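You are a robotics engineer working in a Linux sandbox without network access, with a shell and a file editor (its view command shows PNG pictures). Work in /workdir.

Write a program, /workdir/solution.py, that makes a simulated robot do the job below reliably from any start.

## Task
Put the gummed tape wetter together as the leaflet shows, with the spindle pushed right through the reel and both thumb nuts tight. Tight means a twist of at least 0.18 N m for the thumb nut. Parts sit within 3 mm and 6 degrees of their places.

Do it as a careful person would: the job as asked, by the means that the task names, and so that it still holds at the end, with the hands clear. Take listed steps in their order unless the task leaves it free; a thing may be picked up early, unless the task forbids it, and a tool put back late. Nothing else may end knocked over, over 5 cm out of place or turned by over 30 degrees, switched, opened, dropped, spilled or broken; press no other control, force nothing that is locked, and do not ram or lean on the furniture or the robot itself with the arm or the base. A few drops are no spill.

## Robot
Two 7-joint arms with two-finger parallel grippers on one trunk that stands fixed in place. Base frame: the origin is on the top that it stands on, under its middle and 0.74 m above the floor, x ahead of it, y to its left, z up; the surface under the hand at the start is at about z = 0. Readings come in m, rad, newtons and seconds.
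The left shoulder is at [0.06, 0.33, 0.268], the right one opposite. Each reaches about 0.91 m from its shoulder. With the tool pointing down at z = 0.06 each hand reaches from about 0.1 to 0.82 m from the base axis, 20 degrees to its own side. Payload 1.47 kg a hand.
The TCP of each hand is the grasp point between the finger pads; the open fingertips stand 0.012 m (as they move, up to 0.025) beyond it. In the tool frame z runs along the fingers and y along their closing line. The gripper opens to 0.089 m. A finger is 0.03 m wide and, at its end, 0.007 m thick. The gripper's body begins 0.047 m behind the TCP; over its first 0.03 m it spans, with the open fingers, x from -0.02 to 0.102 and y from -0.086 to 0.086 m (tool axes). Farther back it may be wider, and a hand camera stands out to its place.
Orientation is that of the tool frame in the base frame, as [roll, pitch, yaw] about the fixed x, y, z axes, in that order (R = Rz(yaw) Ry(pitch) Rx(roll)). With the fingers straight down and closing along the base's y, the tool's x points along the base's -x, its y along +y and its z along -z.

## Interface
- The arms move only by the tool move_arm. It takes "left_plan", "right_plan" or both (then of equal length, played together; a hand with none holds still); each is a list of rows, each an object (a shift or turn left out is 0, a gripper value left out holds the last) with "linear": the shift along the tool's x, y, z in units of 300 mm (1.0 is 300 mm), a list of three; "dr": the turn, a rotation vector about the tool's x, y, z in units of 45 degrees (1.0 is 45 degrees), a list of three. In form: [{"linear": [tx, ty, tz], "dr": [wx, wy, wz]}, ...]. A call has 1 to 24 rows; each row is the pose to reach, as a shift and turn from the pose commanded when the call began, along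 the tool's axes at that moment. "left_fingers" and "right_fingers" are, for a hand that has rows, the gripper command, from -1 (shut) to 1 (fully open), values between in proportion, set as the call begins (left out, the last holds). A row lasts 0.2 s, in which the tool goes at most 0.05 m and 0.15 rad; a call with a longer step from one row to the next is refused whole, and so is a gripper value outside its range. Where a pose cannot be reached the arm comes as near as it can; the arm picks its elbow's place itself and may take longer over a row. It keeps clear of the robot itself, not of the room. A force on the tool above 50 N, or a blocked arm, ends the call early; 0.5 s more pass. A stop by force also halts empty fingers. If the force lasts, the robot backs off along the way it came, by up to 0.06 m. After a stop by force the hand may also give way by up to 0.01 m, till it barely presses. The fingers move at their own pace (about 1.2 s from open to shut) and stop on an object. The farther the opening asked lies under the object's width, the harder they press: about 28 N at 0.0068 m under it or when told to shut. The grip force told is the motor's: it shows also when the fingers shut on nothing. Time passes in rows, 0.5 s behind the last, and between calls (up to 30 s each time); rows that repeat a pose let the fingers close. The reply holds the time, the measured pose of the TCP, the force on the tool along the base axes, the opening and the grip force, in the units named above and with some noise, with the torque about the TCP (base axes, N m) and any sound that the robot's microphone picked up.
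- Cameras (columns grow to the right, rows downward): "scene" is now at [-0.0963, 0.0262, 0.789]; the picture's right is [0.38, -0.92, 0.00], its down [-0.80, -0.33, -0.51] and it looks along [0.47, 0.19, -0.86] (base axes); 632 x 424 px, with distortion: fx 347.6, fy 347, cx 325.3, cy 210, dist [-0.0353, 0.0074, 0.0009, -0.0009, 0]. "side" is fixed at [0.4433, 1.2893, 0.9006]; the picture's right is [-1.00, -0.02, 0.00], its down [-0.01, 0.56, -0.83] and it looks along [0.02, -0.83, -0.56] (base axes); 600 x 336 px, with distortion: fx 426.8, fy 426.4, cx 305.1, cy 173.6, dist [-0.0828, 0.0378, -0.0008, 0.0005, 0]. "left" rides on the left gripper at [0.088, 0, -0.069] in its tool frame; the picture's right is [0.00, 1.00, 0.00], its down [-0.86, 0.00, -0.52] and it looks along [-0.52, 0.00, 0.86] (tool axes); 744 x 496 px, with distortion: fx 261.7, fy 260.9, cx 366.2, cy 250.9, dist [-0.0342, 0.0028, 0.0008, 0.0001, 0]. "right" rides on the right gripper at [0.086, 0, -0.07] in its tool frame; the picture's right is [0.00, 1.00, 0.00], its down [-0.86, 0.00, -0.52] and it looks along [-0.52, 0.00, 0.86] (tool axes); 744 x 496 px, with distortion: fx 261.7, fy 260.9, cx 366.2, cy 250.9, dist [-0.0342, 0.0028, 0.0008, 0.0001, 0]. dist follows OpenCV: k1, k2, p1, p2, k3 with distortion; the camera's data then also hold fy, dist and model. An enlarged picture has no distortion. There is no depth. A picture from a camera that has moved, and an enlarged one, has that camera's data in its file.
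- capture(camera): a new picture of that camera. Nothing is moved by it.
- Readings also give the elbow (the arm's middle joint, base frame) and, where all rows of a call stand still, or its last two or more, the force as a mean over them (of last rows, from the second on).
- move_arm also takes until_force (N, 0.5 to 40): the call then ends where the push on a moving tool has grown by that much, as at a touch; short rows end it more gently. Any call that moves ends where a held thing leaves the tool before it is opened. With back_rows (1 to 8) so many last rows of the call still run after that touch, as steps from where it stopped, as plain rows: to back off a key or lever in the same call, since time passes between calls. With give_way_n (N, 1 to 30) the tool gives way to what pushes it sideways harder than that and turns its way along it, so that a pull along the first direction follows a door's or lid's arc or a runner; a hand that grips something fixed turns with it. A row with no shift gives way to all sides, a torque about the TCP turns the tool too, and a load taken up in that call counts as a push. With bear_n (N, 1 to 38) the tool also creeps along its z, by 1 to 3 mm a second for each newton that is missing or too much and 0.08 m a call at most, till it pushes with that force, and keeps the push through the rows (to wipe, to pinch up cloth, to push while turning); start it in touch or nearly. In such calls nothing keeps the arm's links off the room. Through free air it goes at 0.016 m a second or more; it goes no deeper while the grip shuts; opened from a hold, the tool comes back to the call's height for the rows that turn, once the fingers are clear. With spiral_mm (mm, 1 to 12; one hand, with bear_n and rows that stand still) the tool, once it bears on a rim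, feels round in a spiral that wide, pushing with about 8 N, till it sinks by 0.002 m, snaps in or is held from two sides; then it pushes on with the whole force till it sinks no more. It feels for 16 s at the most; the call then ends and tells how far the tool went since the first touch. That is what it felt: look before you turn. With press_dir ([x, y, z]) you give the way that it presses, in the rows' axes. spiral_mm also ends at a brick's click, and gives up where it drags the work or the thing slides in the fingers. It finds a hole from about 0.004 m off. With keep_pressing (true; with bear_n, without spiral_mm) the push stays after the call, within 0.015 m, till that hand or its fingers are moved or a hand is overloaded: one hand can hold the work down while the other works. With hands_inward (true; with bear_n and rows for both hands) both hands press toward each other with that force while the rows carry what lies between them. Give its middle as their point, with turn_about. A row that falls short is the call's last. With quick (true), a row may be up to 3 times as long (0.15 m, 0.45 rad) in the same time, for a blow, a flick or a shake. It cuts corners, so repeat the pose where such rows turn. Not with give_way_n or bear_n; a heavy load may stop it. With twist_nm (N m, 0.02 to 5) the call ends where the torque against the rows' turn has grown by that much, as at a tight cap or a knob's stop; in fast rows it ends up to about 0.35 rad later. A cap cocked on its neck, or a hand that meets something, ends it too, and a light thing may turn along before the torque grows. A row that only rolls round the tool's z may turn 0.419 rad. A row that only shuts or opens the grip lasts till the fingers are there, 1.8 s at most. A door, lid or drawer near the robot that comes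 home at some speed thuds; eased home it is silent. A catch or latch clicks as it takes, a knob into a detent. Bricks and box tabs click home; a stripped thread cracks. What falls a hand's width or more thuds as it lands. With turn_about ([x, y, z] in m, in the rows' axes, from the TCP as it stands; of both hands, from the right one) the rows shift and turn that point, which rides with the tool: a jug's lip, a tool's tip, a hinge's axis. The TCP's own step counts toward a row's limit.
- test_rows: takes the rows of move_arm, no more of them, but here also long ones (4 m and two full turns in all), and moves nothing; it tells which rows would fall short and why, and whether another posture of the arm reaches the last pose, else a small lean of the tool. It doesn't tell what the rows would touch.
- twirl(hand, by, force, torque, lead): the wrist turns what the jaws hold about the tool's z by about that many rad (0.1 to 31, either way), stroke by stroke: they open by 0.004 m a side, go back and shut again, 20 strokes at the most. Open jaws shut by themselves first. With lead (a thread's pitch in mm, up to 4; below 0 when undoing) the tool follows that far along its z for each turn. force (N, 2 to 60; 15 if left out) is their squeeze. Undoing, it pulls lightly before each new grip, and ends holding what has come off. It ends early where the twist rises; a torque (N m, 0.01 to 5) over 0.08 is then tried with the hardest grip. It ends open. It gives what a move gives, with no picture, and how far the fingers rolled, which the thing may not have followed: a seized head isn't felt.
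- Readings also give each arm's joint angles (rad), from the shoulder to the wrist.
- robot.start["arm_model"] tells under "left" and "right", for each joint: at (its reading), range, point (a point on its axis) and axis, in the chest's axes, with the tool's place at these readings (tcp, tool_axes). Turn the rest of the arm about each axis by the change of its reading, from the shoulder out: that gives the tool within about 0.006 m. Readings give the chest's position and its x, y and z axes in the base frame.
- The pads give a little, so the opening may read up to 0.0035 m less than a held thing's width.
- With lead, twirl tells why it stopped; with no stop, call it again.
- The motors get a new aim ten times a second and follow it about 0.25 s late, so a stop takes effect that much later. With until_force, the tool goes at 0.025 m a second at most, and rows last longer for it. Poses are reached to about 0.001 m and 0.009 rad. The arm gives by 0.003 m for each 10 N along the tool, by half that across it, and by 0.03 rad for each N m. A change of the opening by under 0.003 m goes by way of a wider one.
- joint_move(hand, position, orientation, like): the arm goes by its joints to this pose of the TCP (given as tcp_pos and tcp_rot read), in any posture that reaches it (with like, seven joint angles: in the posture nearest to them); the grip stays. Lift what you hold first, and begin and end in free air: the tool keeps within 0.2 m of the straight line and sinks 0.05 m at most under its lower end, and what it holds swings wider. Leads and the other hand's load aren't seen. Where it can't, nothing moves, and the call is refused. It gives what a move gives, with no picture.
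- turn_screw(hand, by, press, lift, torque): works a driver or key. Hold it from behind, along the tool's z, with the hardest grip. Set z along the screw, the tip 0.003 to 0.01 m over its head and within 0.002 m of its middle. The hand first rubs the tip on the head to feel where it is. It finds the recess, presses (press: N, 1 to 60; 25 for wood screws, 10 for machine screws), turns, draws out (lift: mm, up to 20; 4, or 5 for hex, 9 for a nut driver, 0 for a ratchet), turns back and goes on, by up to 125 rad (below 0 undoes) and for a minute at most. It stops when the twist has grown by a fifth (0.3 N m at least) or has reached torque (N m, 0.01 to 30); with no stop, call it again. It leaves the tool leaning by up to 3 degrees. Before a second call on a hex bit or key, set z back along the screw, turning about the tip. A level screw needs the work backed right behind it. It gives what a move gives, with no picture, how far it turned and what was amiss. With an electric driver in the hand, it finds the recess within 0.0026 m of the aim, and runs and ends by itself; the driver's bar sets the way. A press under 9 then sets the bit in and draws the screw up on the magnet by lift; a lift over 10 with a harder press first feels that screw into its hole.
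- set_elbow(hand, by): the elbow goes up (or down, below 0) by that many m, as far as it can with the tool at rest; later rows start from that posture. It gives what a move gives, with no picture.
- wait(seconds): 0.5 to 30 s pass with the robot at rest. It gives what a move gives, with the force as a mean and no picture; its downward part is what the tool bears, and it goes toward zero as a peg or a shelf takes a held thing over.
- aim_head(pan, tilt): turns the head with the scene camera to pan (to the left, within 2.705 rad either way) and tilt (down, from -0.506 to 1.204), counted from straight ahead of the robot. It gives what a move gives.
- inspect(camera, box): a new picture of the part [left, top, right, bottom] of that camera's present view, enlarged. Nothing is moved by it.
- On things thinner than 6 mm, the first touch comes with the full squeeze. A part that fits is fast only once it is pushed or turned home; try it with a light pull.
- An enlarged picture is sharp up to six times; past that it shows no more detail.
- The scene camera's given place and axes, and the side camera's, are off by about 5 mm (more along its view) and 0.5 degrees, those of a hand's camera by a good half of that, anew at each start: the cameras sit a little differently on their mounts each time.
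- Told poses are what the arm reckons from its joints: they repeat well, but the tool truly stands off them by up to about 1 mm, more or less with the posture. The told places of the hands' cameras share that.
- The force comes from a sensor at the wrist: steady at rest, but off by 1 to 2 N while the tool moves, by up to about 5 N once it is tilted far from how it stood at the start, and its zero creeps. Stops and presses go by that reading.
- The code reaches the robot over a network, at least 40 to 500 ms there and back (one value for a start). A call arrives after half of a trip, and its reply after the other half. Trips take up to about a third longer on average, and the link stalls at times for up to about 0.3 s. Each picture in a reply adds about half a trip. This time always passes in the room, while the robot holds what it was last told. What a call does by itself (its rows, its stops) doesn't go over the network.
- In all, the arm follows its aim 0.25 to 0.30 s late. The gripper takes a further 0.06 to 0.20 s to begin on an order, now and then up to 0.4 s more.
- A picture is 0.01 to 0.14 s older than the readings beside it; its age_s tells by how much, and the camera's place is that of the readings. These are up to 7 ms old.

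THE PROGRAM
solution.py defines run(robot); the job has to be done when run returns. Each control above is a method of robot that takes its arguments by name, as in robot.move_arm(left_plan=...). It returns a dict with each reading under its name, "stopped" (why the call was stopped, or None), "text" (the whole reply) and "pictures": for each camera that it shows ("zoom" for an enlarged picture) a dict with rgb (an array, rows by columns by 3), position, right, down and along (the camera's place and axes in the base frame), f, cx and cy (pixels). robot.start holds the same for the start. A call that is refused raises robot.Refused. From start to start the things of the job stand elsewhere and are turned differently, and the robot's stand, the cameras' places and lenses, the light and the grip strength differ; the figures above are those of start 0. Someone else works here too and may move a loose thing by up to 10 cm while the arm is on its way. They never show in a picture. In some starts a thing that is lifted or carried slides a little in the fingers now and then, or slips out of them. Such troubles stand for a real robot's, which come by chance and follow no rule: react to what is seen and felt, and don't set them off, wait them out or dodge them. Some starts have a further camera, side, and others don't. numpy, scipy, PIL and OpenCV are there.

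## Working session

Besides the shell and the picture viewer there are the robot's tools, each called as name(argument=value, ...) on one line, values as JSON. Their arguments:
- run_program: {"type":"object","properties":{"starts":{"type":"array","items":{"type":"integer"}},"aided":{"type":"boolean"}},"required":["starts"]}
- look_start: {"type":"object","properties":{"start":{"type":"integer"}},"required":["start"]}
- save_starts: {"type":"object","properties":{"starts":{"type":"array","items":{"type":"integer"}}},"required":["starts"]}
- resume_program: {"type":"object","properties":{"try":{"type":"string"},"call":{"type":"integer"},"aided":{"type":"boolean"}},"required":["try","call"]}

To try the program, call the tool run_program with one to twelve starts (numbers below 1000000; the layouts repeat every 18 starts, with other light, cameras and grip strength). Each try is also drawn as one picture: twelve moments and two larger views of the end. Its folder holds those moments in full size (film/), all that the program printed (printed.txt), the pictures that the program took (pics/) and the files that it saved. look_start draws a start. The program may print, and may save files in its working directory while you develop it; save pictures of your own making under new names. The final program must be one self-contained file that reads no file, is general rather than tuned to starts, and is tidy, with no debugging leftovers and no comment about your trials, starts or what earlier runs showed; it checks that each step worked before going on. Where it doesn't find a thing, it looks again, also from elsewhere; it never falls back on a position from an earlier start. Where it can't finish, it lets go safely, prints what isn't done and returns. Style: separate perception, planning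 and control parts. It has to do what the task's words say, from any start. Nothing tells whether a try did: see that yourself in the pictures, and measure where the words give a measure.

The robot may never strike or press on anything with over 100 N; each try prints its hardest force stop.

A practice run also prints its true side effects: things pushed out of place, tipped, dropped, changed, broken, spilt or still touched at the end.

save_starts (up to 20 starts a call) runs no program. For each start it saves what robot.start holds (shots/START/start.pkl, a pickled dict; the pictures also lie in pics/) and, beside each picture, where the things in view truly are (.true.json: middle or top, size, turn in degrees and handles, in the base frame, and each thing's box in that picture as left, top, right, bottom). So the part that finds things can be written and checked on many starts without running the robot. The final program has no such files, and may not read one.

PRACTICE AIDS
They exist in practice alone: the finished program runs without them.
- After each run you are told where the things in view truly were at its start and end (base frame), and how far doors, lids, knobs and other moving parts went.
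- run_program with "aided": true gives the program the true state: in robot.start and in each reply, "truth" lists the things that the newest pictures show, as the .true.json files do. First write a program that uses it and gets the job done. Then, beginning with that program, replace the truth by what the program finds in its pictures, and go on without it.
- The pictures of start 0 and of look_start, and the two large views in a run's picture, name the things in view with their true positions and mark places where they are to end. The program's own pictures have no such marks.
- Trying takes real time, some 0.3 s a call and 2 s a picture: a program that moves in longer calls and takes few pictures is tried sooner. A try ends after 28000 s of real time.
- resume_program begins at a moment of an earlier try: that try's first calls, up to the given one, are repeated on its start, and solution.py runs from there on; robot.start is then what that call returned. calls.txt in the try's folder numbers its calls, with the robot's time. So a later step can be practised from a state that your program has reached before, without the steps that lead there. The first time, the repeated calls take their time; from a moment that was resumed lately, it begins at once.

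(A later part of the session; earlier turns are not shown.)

```bash
cd /workdir; cat src/2_fit.py src/3_find.py
```

```text
# =============================================================================================
# Perception: pictures, and fitting the edges of a shape to them
# =============================================================================================

def camera_pose(data):
    result = pose(data["position"])
    result[:3, :3] = np.column_stack([data["right"], data["down"], data["along"]])
    return result


def behind_balls(eye, points, balls):
    """Which points are hidden from the eye by one of the balls (x, y, z, radius)."""
    toward = balls[:, :3] - eye
    along = unit(points - eye) @ toward.T
    return ((along > 0) & ((toward ** 2).sum(1) - along ** 2 < balls[:, 3] ** 2)
            & (along < norm(points - eye, axis=1)[:, None] + balls[:, 3])).any(1)


def behind_bodies(eye, points, bodies, grow=0.8 * MM):
    """Which points are hidden from the eye by one of the bodies (shape, pose)."""
    hidden = np.zeros(len(points), bool)
    for shape, place in bodies:
        corners = shape.hull_points()
        ball = np.r_[apply(place, corners.mean(0)), norm(corners - corners.mean(0), axis=1).max() + 2 * grow]
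        near = np.flatnonzero((norm(ball[:3] - eye) < 1.2 * ball[3]) | behind_balls(eye, points, ball[None]))
        if len(near):
            hides = partial(shape.hides, eye=apply(inv(place), eye), grow=grow)
            hidden[near] |= by_chunks(hides, apply(inv(place), points[near]))
    return hidden


class Picture:
    """A picture with its camera, and the robot as it stood: the camera's own hand, and balls round the rest."""

    def __init__(self, data, camera, balls, tool=None, opening=0.0):
        self.camera, self.balls, self.tool = camera, balls, tool
        self.rgb = np.asarray(data["rgb"])
        self.size = np.array(self.rgb.shape[1::-1])
        self.focal = np.array([data["f"], data.get("fy", data["f"])])
        self.centre = np.array([data["cx"], data["cy"]])
        self.dist = np.asarray(data.get("dist", np.zeros(5)), float)
        self.told = camera_pose(data)
        self.place = self.told
        self.blockers = [(POST, np.eye(4))] + ([] if tool is None else [(hand_shape(round(opening / MM)), tool)])
        self.levels = []

    @property
    def eye(self):
        return self.place[:3, 3]

    def project(self, points):
        """Pixels and depths of points; whatever lies far out of view gets the pixel (-1, -1)."""
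        local = (points - self.eye) @ self.place[:3, :3]
        depth = local[..., 2]
        x, y = local[..., 0] / np.maximum(depth, 1e-6), local[..., 1] / np.maximum(depth, 1e-6)
        k1, k2, p1, p2, k3 = self.dist
        r2 = np.minimum(x * x + y * y, 4.0)
        gain = 1 + r2 * (k1 + r2 * (k2 + r2 * k3))
        bent = np.stack([x * gain + 2 * p1 * x * y + p2 * (r2 + 2 * x * x),
                         y * gain + 2 * p2 * x * y + p1 * (r2 + 2 * y * y)], -1)
        return np.where((r2 < 4.0)[..., None], bent * self.focal + self.centre, -1.0), depth

    def inside(self, pixels, border=0):
        return ((pixels >= border) & (pixels <= self.size - 1 - border)).all(-1)

    def rays(self, pixels):
        matrix = np.array([[self.focal[0], 0, self.centre[0]], [0, self.focal[1], self.centre[1]], [0, 0, 1]])
        flat = cv2.undistortPoints(np.asarray(pixels, float).reshape(-1, 1, 2), matrix, self.dist)[:, 0]
        return np.c_[flat, np.ones(len(flat))] @ self.place[:3, :3].T

    def on_plane(self, pixels, height):
        rays = self.rays(pixels)
        return self.eye + rays * ((height - self.eye[2]) / np.minimum(rays[:, 2], -1e-3))[:, None]

    def sharpness(self, points):
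        """How much the picture tells about points on the bench: most from near by and from above."""
        toward = self.eye - points
        return (0.3 * np.maximum(toward[..., 2], 0)) ** 2 / (toward ** 2).sum(-1) ** 2

    def blocked(self, points, others=(), grow=0.8 * MM):
        return by_chunks(partial(behind_balls, self.eye, balls=self.balls), points) \
            | behind_bodies(self.eye, points, [*self.blockers, *others], grow)

    def level(self, index):
        """The picture halved so many times, with the dark tones stretched, and the slope of its grain."""
        while len(self.levels) <= index:
            if self.levels:
                image = cv2.pyrDown(self.levels[-1][0])
            else:
                tones = (2000 * np.sqrt(np.arange(256) + 5)).astype(np.uint16)
                image = cv2.GaussianBlur(tones[self.rgb], (0, 0), 0.7)
            grain = np.median(norm(image[::4, 2::4].astype(float) - image[::4, :-2:4], axis=2)) / 2
            self.levels.append((image, max(grain, 25.0)))
        return self.levels[index]


@dataclass
class Fit:
    place: np.ndarray
    support: float      # the share of the edges in view that the pictures bear out
    length: float       # how much edge was in view
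    mount: np.ndarray   # the correction of the camera's mount, where that was fitted too


def visible_edges(shape, place, picture, others, step):
    """Points on the edges that the picture should show, in the shape's frame, and their directions."""
    eye = apply(inv(place), picture.eye)
    points, directions = shape.outline(eye, step)
    keep = picture.inside(picture.project(apply(place, points))[0], 4)
    keep &= norm(np.cross(directions, unit(points - eye)), axis=1) > 0.3
    points, directions = points[keep], directions[keep]
    if len(points):
        keep = ~shape.hides(points, eye, -0.25 * MM) & ~picture.blocked(apply(place, points), others)
        points, directions = points[keep], directions[keep]
    return points, directions


def seek_edges(picture, points, directions, span):
    """Looks across each edge point, within the span, for the picture's edge.

    Returns the direction in which a shift of the point shows, how far along it the edge lies, and
    how distinct it is (0 to 1).
    """
    pixels, depth = picture.project(points)
    along = unit(picture.project(points + 1e-4 * directions)[0] - pixels)
    across = np.c_[along[:, 1], -along[:, 0]]
    reach = span * picture.focal[0] / np.median(depth)
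    level = int(max(0, np.ceil(np.log2(reach / 9))))
    image, grain = picture.level(level)
    reach = max(reach / 2 ** level, 2.0)
    steps = np.arange(-np.ceil(reach) - 2, np.ceil(reach) + 3)
    profile = np.zeros((len(points), len(steps), 3))
    for aside in (-2.25, -0.75, 0.75, 2.25):
        spots = (pixels / 2 ** level + aside * along)[:, None] + steps[:, None] * across[:, None]
        profile += cv2.remap(image, spots.astype(np.float32), None, cv2.INTER_LINEAR, borderMode=cv2.BORDER_REPLICATE)
    slope = norm(profile[:, 2:] - profile[:, :-2], axis=2) / 8
    before, here, after = slope[:, :-2], slope[:, 1:-1], slope[:, 2:]
    merit = ((here >= before) & (here > after)) * np.sqrt(here) * np.exp(-(steps[2:-2] / reach) ** 2)
    best = np.arange(len(points)), merit.argmax(1)
    nudge = 0.5 * (before[best] - after[best]) / (before[best] - 2 * here[best] + after[best] - 1e-9)
    offset = (steps[2:-2][best[1]] + np.clip(nudge, -0.5, 0.5)) * 2 ** level * depth / picture.focal[0]
    distinct = np.clip((here[best] / grain - 1.3) / 3, 0, 1) * (merit[best] > 0)
    flat = (pixels - picture.centre) / picture.focal
    return np.c_[across, -(across * flat).sum(1)] @ picture.place[:3, :3].T, offset, distinct


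def fit_edges(shape, guess, pictures, slack, spans, others=(), axes=None, mount_slack=(0,) * 6):
    """Moves a shape from the guess till its edges lie on those of the pictures.

    slack: how far the guess may be off, as three shifts and three turns along the given axes (the
    shape's own if left out). spans: how far to look for edges, round by round. With mount_slack the
    mount of the camera that took the pictures is fitted as well.
    """
    axes = (guess if axes is None else axes)[:3, :3]
    scale = np.r_[slack, mount_slack]
    step = np.clip(norm(np.ptp(shape.hull_points(), axis=0)) / 90, 0.7 * MM, 3 * MM)
    cameras = [picture.place for picture in pictures]
    state, place, support, count = np.zeros(12), guess, 0.0, 0
    for span in spans:
        views = [(p, *visible_edges(shape, place, p, others, step)) for p in pictures]
        views = [view for view in views if len(view[1])]
        count = sum(len(view[1]) for view in views)
        if count < 12:
            support = 0.0
            break
        for _ in range(2):
            rows, offsets, weights, fine = [], [], [], []
            for picture, points, directions in views:
                points = apply(place, points)
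                normal, offset, distinct = seek_edges(picture, points, directions @ place[:3, :3].T, span)
                lens = picture.place[:3, :3]
                rows.append(np.c_[normal @ axes, np.cross(points - place[:3, 3], normal) @ axes,
                                  -normal @ lens, -np.cross(points - picture.eye, normal) @ lens] * scale)
                offsets.append(offset)
                weights.append(distinct)
                fine.append(np.maximum(0.9 * norm(points - picture.eye, axis=1) / picture.focal[0], 0.45 * MM))
            rows, offsets, weights, fine = map(np.concatenate, (rows, offsets, weights, fine))
            width = np.maximum(span / 3, fine / 2)
            change = np.zeros(12)
            for _ in range(4):
                pull = weights / (width ** 2 + (offsets - rows @ change) ** 2) / 6
                change = np.linalg.solve(rows.T * pull @ rows + np.eye(12), rows.T * pull @ offsets - state)
            support = np.mean(weights * np.exp(-0.5 * ((offsets - rows @ change) / fine) ** 2))
            state += change
            shift, turn, *mount = (state * scale).reshape(4, 3)
            place = pose(guess[:3, 3] + axes @ shift, axes @ turn) @ pose(-guess[:3, 3]) @ guess
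            for picture, camera in zip(pictures, cameras):
                picture.place = camera @ pose(*mount)
    for picture, camera in zip(pictures, cameras):
        picture.place = camera
    return Fit(place, support, count * step, pose(*(state * scale)[6:].reshape(2, 3)))


WIDE_SPANS = (0.012, 0.008, 0.005, 0.003, 0.0015, 0.001)
FINE_SPANS = (0.004, 0.002, 0.001)


def clearly_better(fit, other):
    return other if other.support > fit.support + 0.07 else fit


def fit_lying(thing, pictures, others, spans):
    """Fits a thing that lies at about the height and the lean noted for it, unless the pictures insist on others."""
    kind = thing.kind
    turn = 0.0 if kind is NUT else 0.1
    lean = {REEL: 0.03, SPINDLE: 0.05}.get(kind, 0.01 if kind.grips else 0.003)
    fit = fit_edges(kind.shape, thing.place, pictures, (0.008, 0.008, 0.0007, lean, 0, turn), spans, others)
    if kind.grips and fit.support < 0.8:
        tip = 0 if len(kind.rolls) > 1 else 0.15
        slack = (0.008, 0.008, 0.006, 0.15, tip, turn)
        fit = clearly_better(fit, fit_edges(kind.shape, thing.place, pictures, slack, WIDE_SPANS, others))
    return fit


def fit_held(thing, tool, pictures):
    """Fits a part between the fingers, where it can only have slid or turned in the plane of the pads."""
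    shape, tip = thing.kind.shape, 0.0 if thing.kind is REEL else 1.0
    fit = fit_edges(shape, thing.place, pictures, (0.0012, 0.0003, 0.0006, 0.005, 0.015 * tip, 0.005), FINE_SPANS[1:], axes=tool)
    for slide, spans in ((0.003, FINE_SPANS), (0.008, WIDE_SPANS)):
        if fit.support < 0.85:
            slack = (slide, 0.0003, slide, 0.005, 30 * slide * tip, 0.005)
            fit = clearly_better(fit, fit_edges(shape, thing.place, pictures, slack, spans, axes=tool))
    return fit


# =============================================================================================
# Perception: finding the bench and the things on it by their colours
# =============================================================================================
# Colours are judged against the blue bench top nearby, which takes out the cast and the exposure
# of the camera and the colour of the light.

BENCH, GREY, DARK, LIGHT, RED, WOOD, YELLOW, PAPER = range(8)


def ramp(values, zero, one):
    return np.clip((values - zero) / (one - zero), 0, 1)


def blur(image, sigma):
    return cv2.GaussianBlur(image, (0, 0), sigma)


def sample(image, pixels):
    spots = np.resize(pixels.astype(np.float32), (len(pixels) // 1000 + 1, 1000, 2))
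    return cv2.remap(image, spots, None, cv2.INTER_LINEAR).reshape(-1, *image.shape[2:])[:len(pixels)]


class Colours:
    """How much each pixel of a picture belongs to each class of colour, and where the view is open."""

    def __init__(self, picture):
        self.picture = picture
        width, height = picture.size // 3
        pixels = (grid(range(height), range(width))[:, ::-1] + 0.5) * picture.size / (width, height) - 0.5
        self.sights = picture.on_plane(pixels, 0)
        self.open = ~picture.blocked(self.sights, grow=3 * MM).reshape(height, width)
        warmth, greenness, brightness = self.against_bench().transpose(2, 0, 1)
        plain = ramp(warmth, 0.58, 0.44)
        grey = plain * ramp(warmth, 0.07, 0.15) * ramp(abs(greenness), 0.13, 0.08)
        dark = np.maximum(grey * ramp(brightness, 0.05, -0.25), plain * ramp(brightness, -0.35, -0.7))
        light = np.maximum(grey * ramp(brightness, -0.1, 0.3), plain * ramp(brightness, 0.25, 0.5))
        shares = {
            BENCH: ramp(warmth, 0.15, 0.08) * ramp(abs(greenness), 0.1, 0.05) * (1 - dark) * (1 - light),
            GREY: np.max([grey, dark, light], 0), DARK: dark, LIGHT: light,
            RED: ramp(greenness, -0.08, -0.18) * ramp(warmth, 0.35, 0.55),
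            WOOD: ramp(warmth, 0.38, 0.52) * ramp(greenness, -0.1, -0.04) * ramp(greenness, 0.17, 0.11),
            YELLOW: ramp(greenness, 0.1, 0.17) * ramp(warmth, 0.45, 0.7),
            PAPER: ramp(warmth, 0.15, 0.25) * ramp(warmth, 0.75, 0.6) * ramp(brightness, -0.1, 0.3)}
        self.classes = {colour: (255 * share).astype(np.uint8) for colour, share in shares.items()}

    def against_bench(self):
        """Warmth, greenness and brightness as logarithms, less those of the bench, the coolest thing in view."""
        red, green, blue = np.log(blur(self.picture.rgb.astype(np.float32), 0.9) + 8).transpose(2, 0, 1)
        tones = np.dstack([red - blue, green - (red + blue) / 2, (red + green + blue) / 3])
        coarse = cv2.resize(tones, self.open.shape[::-1], interpolation=cv2.INTER_AREA)
        usable = self.open & (coarse[..., 2] > 3.3) & (coarse[..., 2] < 5.45)
        bench = coarse[..., 0] < np.percentile(coarse[..., 0][usable] if usable.any() else 0, 3) + 0.07
        for sigma in (9, 9, 9, 9, 9, 9, 4):
            bench = cv2.morphologyEx((bench & usable).astype(np.float32), cv2.MORPH_OPEN, np.ones((3, 3))) + 1e-9
            sums = np.dstack([coarse * bench[..., None], bench])
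            sums = blur(sums, sigma) + 0.02 * blur(sums, 16) + 1e-3 * sums.mean((0, 1))
            nearby = sums[..., :3] / sums[..., 3:]
            bench = (abs(coarse - nearby) < (0.075, 0.05, 0.6)).all(2)
        return tones - cv2.resize(nearby, tuple(self.picture.size))

    def at(self, points, colour, open_view):
        """The colour's share at some points, and how much the picture has to say there."""
        pixels, _ = self.picture.project(points)
        weight = sample(open_view.astype(np.float32), (pixels - 1) / 3) * self.picture.inside(pixels, 2)
        return sample(self.classes[colour], pixels) / 255, weight


def find_bench(views):
    """The bench top: its pose, with y toward its back, and its half length and half depth."""
    axis = np.arange(-1.3, 1.3, 0.01)
    cells = grid(axis, axis, [0])
    shares, weights = np.array([view.at(cells, BENCH, view.open) for view in views]).swapaxes(0, 1)
    blue = (shares * weights).max(0) > 0.7
    blue = cv2.morphologyEx(blue.reshape(len(axis), -1).astype(np.uint8), cv2.MORPH_OPEN, np.ones((5, 5)))
    _, patches, stats, _ = cv2.connectedComponentsWithStats(cv2.dilate(blue, np.ones((9, 9))))
    points = cells[(blue * (patches == 1 + stats[1:, cv2.CC_STAT_AREA].argmax())).ravel() > 0]

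    def bounds(turn):
        return np.percentile(apply(turned(Z, -turn), points)[:, :2], (0.1, 99.9), axis=0)

    turn = min(np.arange(-180, 0) * DEG, key=lambda turn: np.ptp(bounds(turn), axis=0) @ (1, 1.2))
    low, high = bounds(turn)
    return turned(Z, turn) @ pose((*(low + high) / 2, 0)), (high - low) / 2


# What each kind shows from above, as patches: colour, height over its origin, x and y extent (mm).
LOOKS = {
    FRAME: ((RED, 8, (-174, 174), (-49, 49)),),
    LEAFLET: ((PAPER, 5, (-208, 208), (-93, -60)), (PAPER, 5, (-208, 208), (-93, 60))),
    HOLDER: ((WOOD, 6, (-95, 95), (-55, 55)),),
    RACK: ((WOOD, 5, (-112, 112), (-35, 35)),),
    BUNDLE: ((WOOD, 16, (-119, 119), (-36, 36)),),
    REEL: ((WOOD, 10, (-57, 57), (-8, 8)), (WOOD, 42, (-40, 40), (-8, 8))),
    TROUGH: ((YELLOW, 4, (-27, 27), (-22, 22)),),
    SPINDLE: ((DARK, 0, (-12, 12), (-45, 2)), (GREY, 0, (-11, 11), (-45, 44)), (LIGHT, 0, (-8, 8), (4, 42))),
    BAR: ((LIGHT, 3, (-11, 11), (-44, 44)), (GREY, 3, (-11, 11), (-44, 44))),
    WETTING: ((LIGHT, 0, (-19, 19), (-16, 16)), (GREY, 0, (-16, 16), (-22, 22))),
    PRESSURE: ((DARK, 0, (-11, 11), (-16, 16)), (GREY, 0, (-5, 5), (-33, 33))),
    GUIDE: ((YELLOW, 0, (-8, 8), (-16, 16)),),
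    NUT: ((DARK, 3, (-10, 10), (-10, 10)), (GREY, 3, (-10, 10), (-10, 10))),
}


class Chart:
    """A part of the bench seen from above: at any height, how much of a colour the pictures agree on."""
    CELL = 3 * MM

    def __init__(self, views, points):
        self.views, self.open = views, [view.open for view in views]
        axes = [np.arange(low, high, self.CELL) for low, high in zip(points.min(0)[:2] - 0.08, points.max(0)[:2] + 0.08)]
        self.cells, self.size = grid(*axes, [0]), [len(axis) for axis in axes]
        self.outside = cKDTree(points[:, :2]).query(self.cells[:, :2], distance_upper_bound=0.08)[0]
        self.wanted = np.flatnonzero(self.outside < 1)

    def cover(self, thing):
        """Leaves out the pixels that a thing accounts for; where parts may lie on it, only those of its colour."""
        for index, view in enumerate(self.views):
            covered = behind_bodies(view.picture.eye, view.sights, [thing.body], 2.5 * MM).reshape(view.open.shape)
            if thing.kind in (FRAME, HOLDER, RACK):
                covered &= cv2.resize(view.classes[LOOKS[thing.kind][0][0]], covered.shape[::-1]) > 100
            self.open[index] = self.open[index] & ~covered

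    def layer(self, colour, height):
        points = self.cells[self.wanted] + height * Z
        total, weights = 0, 0.01
        for view, mask in zip(self.views, self.open):
            share, weight = view.at(points, colour, mask)
            weight = weight * view.picture.sharpness(points)
            total, weights = total + share * weight, weights + weight
        layer = np.zeros(len(self.cells), np.float32)
        layer[self.wanted] = total / weights
        return layer.reshape(self.size)

    def stencil(self, xs, ys, turn):
        """Weights that take the mean over a patch less the mean over a band round it."""
        band = min(5 + 0.05 * max(np.ptp(xs), np.ptp(ys)), 10)
        half = int((np.hypot(np.abs(xs).max(), np.abs(ys).max()) + 3 * band) * MM / self.CELL)
        axis = np.arange(-half, half + 1) * self.CELL / MM
        x, y, _ = apply(turned(Z, -turn), grid(axis, axis, [0])).T
        outside = np.max([xs[0] - x, x - xs[1], ys[0] - y, y - ys[1]], 0)
        inner, outer = ramp(outside, 1.5, -1.5), ramp(abs(outside - 1.3 * band), 0.8 * band, 0.4 * band)
        return (inner / inner.sum() - outer / outer.sum()).reshape(len(axis), -1).astype(np.float32)

    def matches(self, kind, height, count):
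        """The best places for a thing of this kind with its origin at this height, each with its merit."""
        turns = np.arange(0, 360 if kind in (LEAFLET, SPINDLE) else 10 if kind is NUT else 180, 10 if kind.grips else 4) * DEG
        patches = [(self.layer(colour, height + z * MM), xs, ys) for colour, z, xs, ys in LOOKS[kind]]
        best, best_turn, found = np.zeros(len(self.cells)), np.zeros(len(self.cells)), []
        for turn in turns:
            merit = np.mean([cv2.filter2D(layer, -1, self.stencil(xs, ys, turn), borderType=cv2.BORDER_CONSTANT).ravel()
                             for layer, xs, ys in patches], 0) * (self.outside < 0.055)
            if kind is LEAFLET:    # it stands to be read, so it faces the robot
                merit *= unit(self.cells) @ turned(Z, turn)[:3, 1] > 0.2
            best, best_turn = np.maximum(merit, best), np.where(merit > best, turn, best_turn)
        for _ in range(count):
            cell = best.argmax()
            found.append((best[cell], pose(self.cells[cell] + height * Z, Z * best_turn[cell])))
            best[norm(self.cells - self.cells[cell], axis=1) < (0.025 if kind.grips else 0.07)] = -1
        return found


def best_pictures(pictures, thing, others):
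    """The few pictures that show a thing best, of those that show a good part of it."""
    points = thing.corners()
    points = points[::len(points) // 30 + 1] + 0.002 * Z
    seen = {picture: np.mean(picture.inside(picture.project(points)[0], 4) & ~picture.blocked(points, others))
            for picture in pictures}
    return sorted((picture for picture in pictures if seen[picture] > 0.3),
                  key=lambda picture: -seen[picture] ** 2 * picture.sharpness(thing.place[:3, 3]))[:4]


def search(chart, kind, known):
    """A further thing of this kind, if the colours and the edges in the pictures bear one out."""
    heights = {REEL: (0.068,), GUIDE: (0.031, kind.rest)}.get(kind, (kind.rest,))
    guesses = [match for height in heights for match in chart.matches(kind, height, 3)]
    least = max(0.25, max(merit for merit, _ in guesses) - 0.15)
    guesses = [(merit, place) for merit, place in guesses if merit > least]
    if kind is REEL:
        guesses += [(0.7, holder.place @ pose((x, 0, 0.068))) for holder in known if holder.kind is HOLDER for x in (-0.025, 0.025)]
    turns = {FRAME: (0, 180), HOLDER: (0, 180), SPINDLE: (0, 180), WETTING: (0, 45, 90, 135)}.get(kind, (0,))
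    spans = WIDE_SPANS if kind.grips else (0.02, *WIDE_SPANS)
    pictures, others = [view.picture for view in chart.views], [thing.body for thing in known]
    best, best_score = None, 0.8 if kind is LEAFLET else 1.02
    for (merit, place), turn in product(guesses, turns):
        guess = Thing(kind, place @ turned(Z, turn * DEG))
        fit = fit_lying(guess, best_pictures(pictures, guess, others), others, spans)
        if merit + fit.support > best_score and (fit.support > 0.45 or not kind.grips):
            best, best_score = Thing(kind, fit.place), merit + fit.support
    return best
```

```bash
cd /workdir; sed -n 1,330p src/4_plan.py
```

```text
# =============================================================================================
# Planning: the arms, the room around them, grasps and routes
# =============================================================================================

RANDOM = np.random.default_rng(0)


class Arm:
    """The kinematics of one arm, for many postures at a time."""

    def __init__(self, model, chest):
        self.zero = np.array(model["at"])
        self.low, self.high = np.array(model["range"]).T
        self.points = apply(chest, model["point"])
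        self.axes = unit(np.array(model["axis"]) @ chest[:3, :3].T)
        self.tool = pose(model["tcp"])
        self.tool[:3, :3] = Rotation.from_matrix(np.array(model["tool_axes"]).T).as_matrix()
        self.tool = chest @ self.tool
        self.shoulder = self.points[0]

    def forward(self, postures):
        """The joints' points and axes and the tool's pose."""
        carried = np.tile(np.eye(4), (len(postures), 1, 1))
        points, axes = [], []
        for point, axis, angles in zip(self.points, self.axes, (postures - self.zero).T):
            points.append(carried[:, :3, :3] @ point + carried[:, :3, 3])
            axes.append(carried[:, :3, :3] @ axis)
            cross = np.cross(np.eye(3), axis)
            joint = np.tile(np.eye(4), (len(postures), 1, 1))
            joint[:, :3, :3] += np.sin(angles)[:, None, None] * cross + (1 - np.cos(angles))[:, None, None] * (cross @ cross)
            joint[:, :3, 3] = point - joint[:, :3, :3] @ point
            carried = carried @ joint
        return np.stack(points, 1), np.stack(axes, 1), carried @ self.tool

    def tool_at(self, posture):
        return self.forward(np.array([posture]))[2][0]

    def solve(self, targets, seeds, locked, rounds=25):
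        """Postures near the seeds that reach the targets with one joint locked, and whether they do."""
        postures = np.array(seeds, float)
        for _ in range(rounds):
            points, axes, tools = self.forward(postures)
            turn = Rotation.from_matrix(targets[:, :3, :3] @ tools[:, :3, :3].swapaxes(1, 2)).as_rotvec()
            error = np.c_[targets[:, :3, 3] - tools[:, :3, 3], 0.3 * turn]
            slopes = np.concatenate([np.cross(axes, tools[:, None, :3, 3] - points), 0.3 * axes], 2)
            slopes[:, locked] = 0
            step = (slopes @ np.linalg.solve(slopes.swapaxes(1, 2) @ slopes + 2e-4 * np.eye(6), error[..., None]))[..., 0]
            postures += step / np.maximum(1, norm(step, axis=1) / 0.5)[:, None]
            postures[:, :6] = np.clip(postures[:, :6], self.low[:6] + 0.06, self.high[:6] - 0.06)
        return postures, norm(error, axis=1) < 0.5 * MM

    def reach(self, targets, swivel=0.0):
        """Postures for the targets with the elbow up or, given a swivel of the forearm, to one side."""
        toward = targets[:, :3, 3] - self.shoulder
        seeds = np.tile([0, 0, 0, 1.8, 0, 1.3, 0.0], (len(targets), 1))
        seeds[:, 0] = np.arctan2(toward[:, 1], toward[:, 0]) * self.axes[0, 2]
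        _, axes, tools = self.forward(seeds)
        seeds[:, 6] = np.arctan2((np.cross(tools[:, :3, 0], targets[:, :3, 0]) * axes[:, 6]).sum(1),
                                 (tools[:, :3, 0] * targets[:, :3, 0]).sum(1))
        postures, reached = self.solve(targets, seeds, 2)
        if swivel:
            for share in (0.25, 0.5, 0.75, 1, 1):
                postures[:, 4] = swivel * share
                postures, reached = self.solve(targets, postures, 4, 8)
        postures[:, 6] = (postures[:, 6] + np.pi) % (2 * np.pi) - np.pi
        return postures, reached & (abs(postures[:, 6]) < self.high[6] - 0.12)

    def strain(self, postures):
        """A cost for joints near their ends and for an arm near full stretch."""
        points = self.forward(postures)[0]
        spare = np.minimum(postures - self.low, self.high - postures)
        stretch = norm(points[:, 4] - self.shoulder, axis=1)
        return (np.maximum(0, 1 - spare / [0.4, 0.4, 0.4, 0.25, 0.4, 0.4, 0.8]) ** 2).sum(1) * 3 \
            + np.maximum(0, (stretch - 0.61) / 0.02) ** 2

    def column(self):
        """Balls (x, y, z, radius) round the part of the arm that stays where it is."""
        x, y, top = self.shoulder
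        return np.array([(x, y, 0, 0.066), (x - 0.07, y, 0.025, 0.032), *((x, y, z, 0.056) for z in np.arange(0.025, top + 0.02, 0.025))])

    def links(self, postures):
        """Balls round the links: those of the shoulder first, those of the wrist last."""
        points, axes, tools = self.forward(postures)
        shoulder, elbow, wrist = points[:, 0], points[:, 3], points[:, 4]
        upward, inward = unit(points[:, 2] - shoulder), -np.sign(self.shoulder[1]) * axes[:, 1]
        backward = axes[:, 4] * np.sign(self.axes[4] @ (self.points[3] - self.points[4]))
        flange = tools[:, :3, 3] - 0.19 * tools[:, :3, 2]
        balls = [(shoulder + up * upward + aside * inward, 0.062)
                 for up, aside in ((0, 0), (0, 0.06), (0.07, 0.06), (0.14, 0.045), (0.2, 0.01))]
        balls += [(elbow + side * 0.04 * axes[:, 3], 0.06) for side in (-1, 1)]
        balls += [(wrist + back * backward, 0.058) for back in (0.31, 0.25, 0.19, 0.13)]
        balls += [(wrist + back * backward + side * 0.033 * axes[:, 5], 0.052) for back in (0.07, 0) for side in (-1, 1)]
        balls += [(points[:, 6] + (flange - points[:, 6]) * share, 0.045) for share in (-0.7, 0, 1)]
        return np.stack([np.c_[centres, np.full(len(centres), radius)] for centres, radius in balls], 1)

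    def balls(self, postures):
        """Balls round the whole arm with its hand."""
        hand = np.array([(0, 0, -0.02, 0.06), (0, 0, -0.07, 0.085), (0, 0, -0.13, 0.06), (0.09, 0, -0.08, 0.03)])
        hands = np.tile(hand, (len(postures), 1, 1))
        hands[..., :3] = riding(self.forward(postures)[2], hand[:, :3])
        return np.hstack([self.links(postures), hands])

    def downward(self, spots):
        """Poses of the tool pointing down, from bearing and reach about the shoulder, height and turn."""
        return np.array([pose((*self.shoulder[:2], 0), Z * bearing) @ pose((reach, 0, height), Z * turn) @ DOWN
                         for bearing, reach, height, turn in spots])

    @cached_property
    def roaming(self):
        """Postures spread over the arm's range, with the tool pointing down."""
        spots = RANDOM.uniform((-1.8, 0.17, 0.14, -np.pi), (2.2, 0.55, 0.5, np.pi), (3000, 4))
        tools = self.downward(spots * (np.sign(self.shoulder[1]), 1, 1, 1))
        found = [self.reach(part, swivel) for part, swivel in zip(np.split(tools, 5), (0, 0, 0, -0.8, 0.8))]
        return np.vstack([postures[reached] for postures, reached in found])


def fixed_balls(arms):
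    return np.vstack([POLE, *(arm.column() for arm in arms.values())])


def surface_points(shape, spacing):
    """Points spread over the faces of a shape made of boxes."""
    points = []
    for corners in shape.corners:
        low, high = corners.min(0), corners.max(0)
        block = grid(*(np.linspace(a, b, max(2, round((b - a) / spacing) + 1)) for a, b in zip(low, high)))
        points.append(block[(np.isclose(block, low) | np.isclose(block, high)).any(1)])
    return np.vstack(points)


@lru_cache(None)
def hand_points(opening_mm):
    fine = surface_points(hand_shape(opening_mm), 0.008)
    coarse = surface_points(hand_shape(opening_mm), 0.018)
    return np.vstack([fine[fine[:, 2] > -0.03], coarse[coarse[:, 2] <= -0.03], surface_points(CAMERA_BODY, 0.015)])


def ball_gaps(balls, others):
    """The least gap from each ball to any of the others."""
    gaps = by_chunks(lambda chunk: (cdist(chunk, others[:, :3]) - others[:, 3]).min(1), balls[..., :3].reshape(-1, 3), 500)
    return gaps.reshape(balls.shape[:-1]) - balls[..., 3]


def riding(tools, points):
    """Where points that ride on the tool are, for each of its poses."""
    return points @ tools[:, :3, :3].swapaxes(1, 2) + tools[:, None, :3, 3]


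def lowest(tools, points):
    return (points @ tools[:, 2, :3].T + tools[:, 2, 3]).min(0)


def rider_gaps(tools, points, balls):
    """The least gap between some balls and points that ride on the tool, for each of its poses."""
    middle = (points.min(0) + points.max(0)) / 2
    gaps = cdist(riding(tools, middle[None])[:, 0], balls[:, :3]) - balls[:, 3] - norm(points - middle, axis=1).max()
    for tool, row in zip(tools, gaps):
        near = row < 0.06
        if near.any():
            row[near] = cdist(balls[near, :3], apply(tool, points)).min(1) - balls[near, 3]
    return gaps.min(1)


class Room:
    """What is known of the place: the things in it, its walls and the robot's own fixed parts."""
    FAR = 0.06

    def __init__(self, arms):
        self.arms, self.fixed = arms, fixed_balls(arms)
        self.things = []
        self.walls = np.zeros((0, 3))    # each as its normal's x and y, and its distance from the origin
        self.spots = np.zeros((0, 3))    # points well inside the bench top
        self.floor = 0.0                 # how high unknown things may stand
        self.shunned = []                # stances that have not worked out

    @property
    def frame(self):
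        return self.find(FRAME)[0]

    def find(self, kind):
        return [thing for thing in self.things if thing.kind is kind]

    def bodies(self, skip=()):
        return [thing.body for thing in self.things if thing not in skip]

    def missing(self):
        return [kind for kind, count in STOCK.items() if len(self.find(kind)) < count and kind is not BUNDLE]

    def mistrust(self, hand, tools):
        """A cost for poses of the tool that are like those that have not worked out, or near them."""
        changes = [tools - stance.work for stance in self.shunned if stance.hand == hand]
        return sum(5 * (norm(change, axis=(1, 2)) < 0.2) + 3 * (norm(change[:, :3, 3], axis=1) < 0.05) for change in changes)

    def move_frame(self, place):
        """Notes a new place for the frame, with the parts that are in it."""
        change = place @ inv(self.frame.place)
        for thing in self.things:
            if thing.step or thing.kind is FRAME:
                thing.place = change @ thing.place

    def set_bench(self, bench, half):
        """Walls stand behind the bench and beyond its right end."""
        self.walls = np.array([(*bench[:2, axis], bench[:2, axis] @ bench[:2, 3] + half[axis] + gap)
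                               for axis, gap in ((0, 0.12), (1, 0.01))])
        spots = apply(bench, grid(*(np.linspace(0.055 - h, h - 0.055, int(h / 0.016)) for h in half), [0]))
        reach = np.min([norm(spots - arm.shoulder, axis=1) for arm in self.arms.values()], 0)
        self.spots = spots[reach < 0.9]

    def point_gaps(self, points, skip=(), radius=0.0):
        """How far points (or balls) are from things and walls, up to FAR. The bench does not count."""
        flat = points.reshape(-1, 3)
        radius = np.broadcast_to(radius, points.shape[:-1]).reshape(-1)
        gaps = np.full(len(flat), self.FAR)
        for normal_x, normal_y, offset in self.walls:
            gaps = np.minimum(gaps, offset - flat[:, :2] @ (normal_x, normal_y) - radius)
        for shape, place in [*self.bodies(skip), (POST, np.eye(4))]:
            corners = shape.hull_points()
            local = apply(inv(place), flat)
            outside = np.maximum(corners.min(0) - local, local - corners.max(0)).max(1) - radius
            near = np.flatnonzero(outside < self.FAR)
            if len(near):
                gaps[near] = np.minimum(gaps[near], by_chunks(shape.distance, local[near]) - radius[near])
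        return gaps.reshape(points.shape[:-1])

    def hand_gaps(self, tools, points, skip=()):
        """The least gap round points that ride on the tool, for each of its poses."""
        return np.minimum(self.point_gaps(riding(tools, points), skip).min(1), rider_gaps(tools, points, self.fixed))

    def arm_gaps(self, hand, postures):
        """The least gap round the links. Of the other arm only the column counts."""
        links = self.arms[hand].links(postures)[:, 2:]
        others = np.vstack([POLE, self.arms[other_hand(hand)].column()])
        gaps = np.minimum(self.point_gaps(links[..., :3], radius=links[..., 3]), ball_gaps(links, others))
        return np.minimum(gaps.min(1), ball_gaps(links[:, -5:], self.arms[hand].column()).min(1) + 0.01)

    def roomy(self, hand, height, gap):
        """Those of the arm's roaming postures that have the tool over a height and a gap all round."""
        postures = self.arms[hand].roaming
        tools = self.arms[hand].forward(postures)[2]
        hands = self.arms[hand].balls(postures)[:, -4:]
        gaps = np.minimum(self.point_gaps(hands[..., :3], radius=hands[..., 3]), ball_gaps(hands, self.fixed)).min(1)
        return postures[(tools[:, 2, 3] > height) & (gaps + 0.015 > gap) & (self.arm_gaps(hand, postures) > gap)]


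def other_hand(hand):
    return HANDS[1 - HANDS.index(hand)]


@dataclass(eq=False)
class Stance:
    """A way for an arm to stand ready at `ready` and go straight on from there to `work`."""
    hand: str
    work: np.ndarray
    ready: np.ndarray
    posture: np.ndarray          # at `ready`
    work_posture: np.ndarray
    cost: float
    index: int                   # which of the asked poses it is for


def stances(room, hand, works, readies, opening, skip=(), least_gap=2 * MM, swivels=(0,)):
    """The stances that reach the asked poses and keep clear of everything, cheapest first."""
    arm, works, readies = room.arms[hand], np.array(works), np.array(readies)
    points = hand_points(round(opening / MM))
    found = []
    index = np.flatnonzero(lowest(works, points) > room.floor + 1.2 * MM)
    gaps = np.full(len(works), np.nan)
    for swivel in swivels if len(index) else ():
        low, reached = arm.reach(works[index], swivel)
        high, also = arm.solve(readies[index], low, 4 if swivel else 2, 12)
        good = reached & also & (abs(high[:, 6]) < arm.high[6] - 0.12)
        if not good.any():
            continue
        low, high, chosen = low[good], high[good], index[good]
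        fresh = chosen[np.isnan(gaps[chosen])]
        if len(fresh):
            halfway = works[fresh].copy()
            halfway[:, :3, 3] = (works[fresh, :3, 3] + readies[fresh, :3, 3]) / 2
            gaps[fresh] = np.min([room.hand_gaps(tools, points, skip) for tools in (works[fresh], halfway, readies[fresh])], 0)
        arm_gaps = np.minimum(room.arm_gaps(hand, low), room.arm_gaps(hand, high))
        costs = np.maximum(arm.strain(low), arm.strain(high)) + 2 * abs(swivel) \
            + 0.04 / np.maximum(gaps[chosen], MM) + 0.08 / np.maximum(arm_gaps, MM) \
            + 10 * np.arccos(np.clip(-works[chosen, 2, 2], -1, 1)) \
            + room.mistrust(hand, works[chosen])
        found += [Stance(hand, works[i], readies[i], high[k], low[k], costs[k], i)
                  for k, i in enumerate(chosen) if gaps[i] > least_gap and arm_gaps[k] > 3 * MM]
    return sorted(found, key=lambda stance: stance.cost)


HOVER, CLEAR = 0.09, 0.035       # how far off the hand stands ready to pick, and a part to go in
PICK_PLAY, PUT_PLAY = 0.014, 0.008   # how much wider than the part the fingers stand then
SWIVELS = (0, -0.7, 0.7, -1.4, 1.4)


@dataclass(eq=False)
class Goal:
    """Where a part is to be put, and the straight way out of there."""
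    place: np.ndarray
    way_out: np.ndarray
    travel: float
    step: Step = None


def goal_of(step, frame):
    return Goal(step.seat(frame), frame[:3, :3] @ step.way_out, step.travel * MM, step)


@dataclass(eq=False)
class Hold:
    """How a part sits in a hand."""
    tool: np.ndarray             # the tool's pose in the part's frame
    width: float
    cost: float = 0.0


def holds_of(thing, grips, pitches):
    """The ways to hold a part, the upright and deep ones first."""
    holds = [Hold(grip.tool(pitch, depth, thing.place[2, 3]), grip.width * MM,
                  0.1 * abs(pitch) + 3 * (depth < grip.depths[0]) + 4 * (grip is not thing.kind.grips[0]))
             for grip, pitch in product(grips, pitches) for depth in grip.depths]
    holds = [hold for hold in holds
             if thing.kind.shape.distance(apply(hold.tool, hand_points(round(hold.width / MM) + 2))).min() > 0]
    return sorted(holds, key=lambda hold: hold.cost)


def plan_picks(room, hand, thing, hold):
    works = thing.place @ thing.kind.alike() @ hold.tool
    return stances(room, hand, works, works @ pose(-HOVER * Z), hold.width + PICK_PLAY, [thing], swivels=SWIVELS)
```

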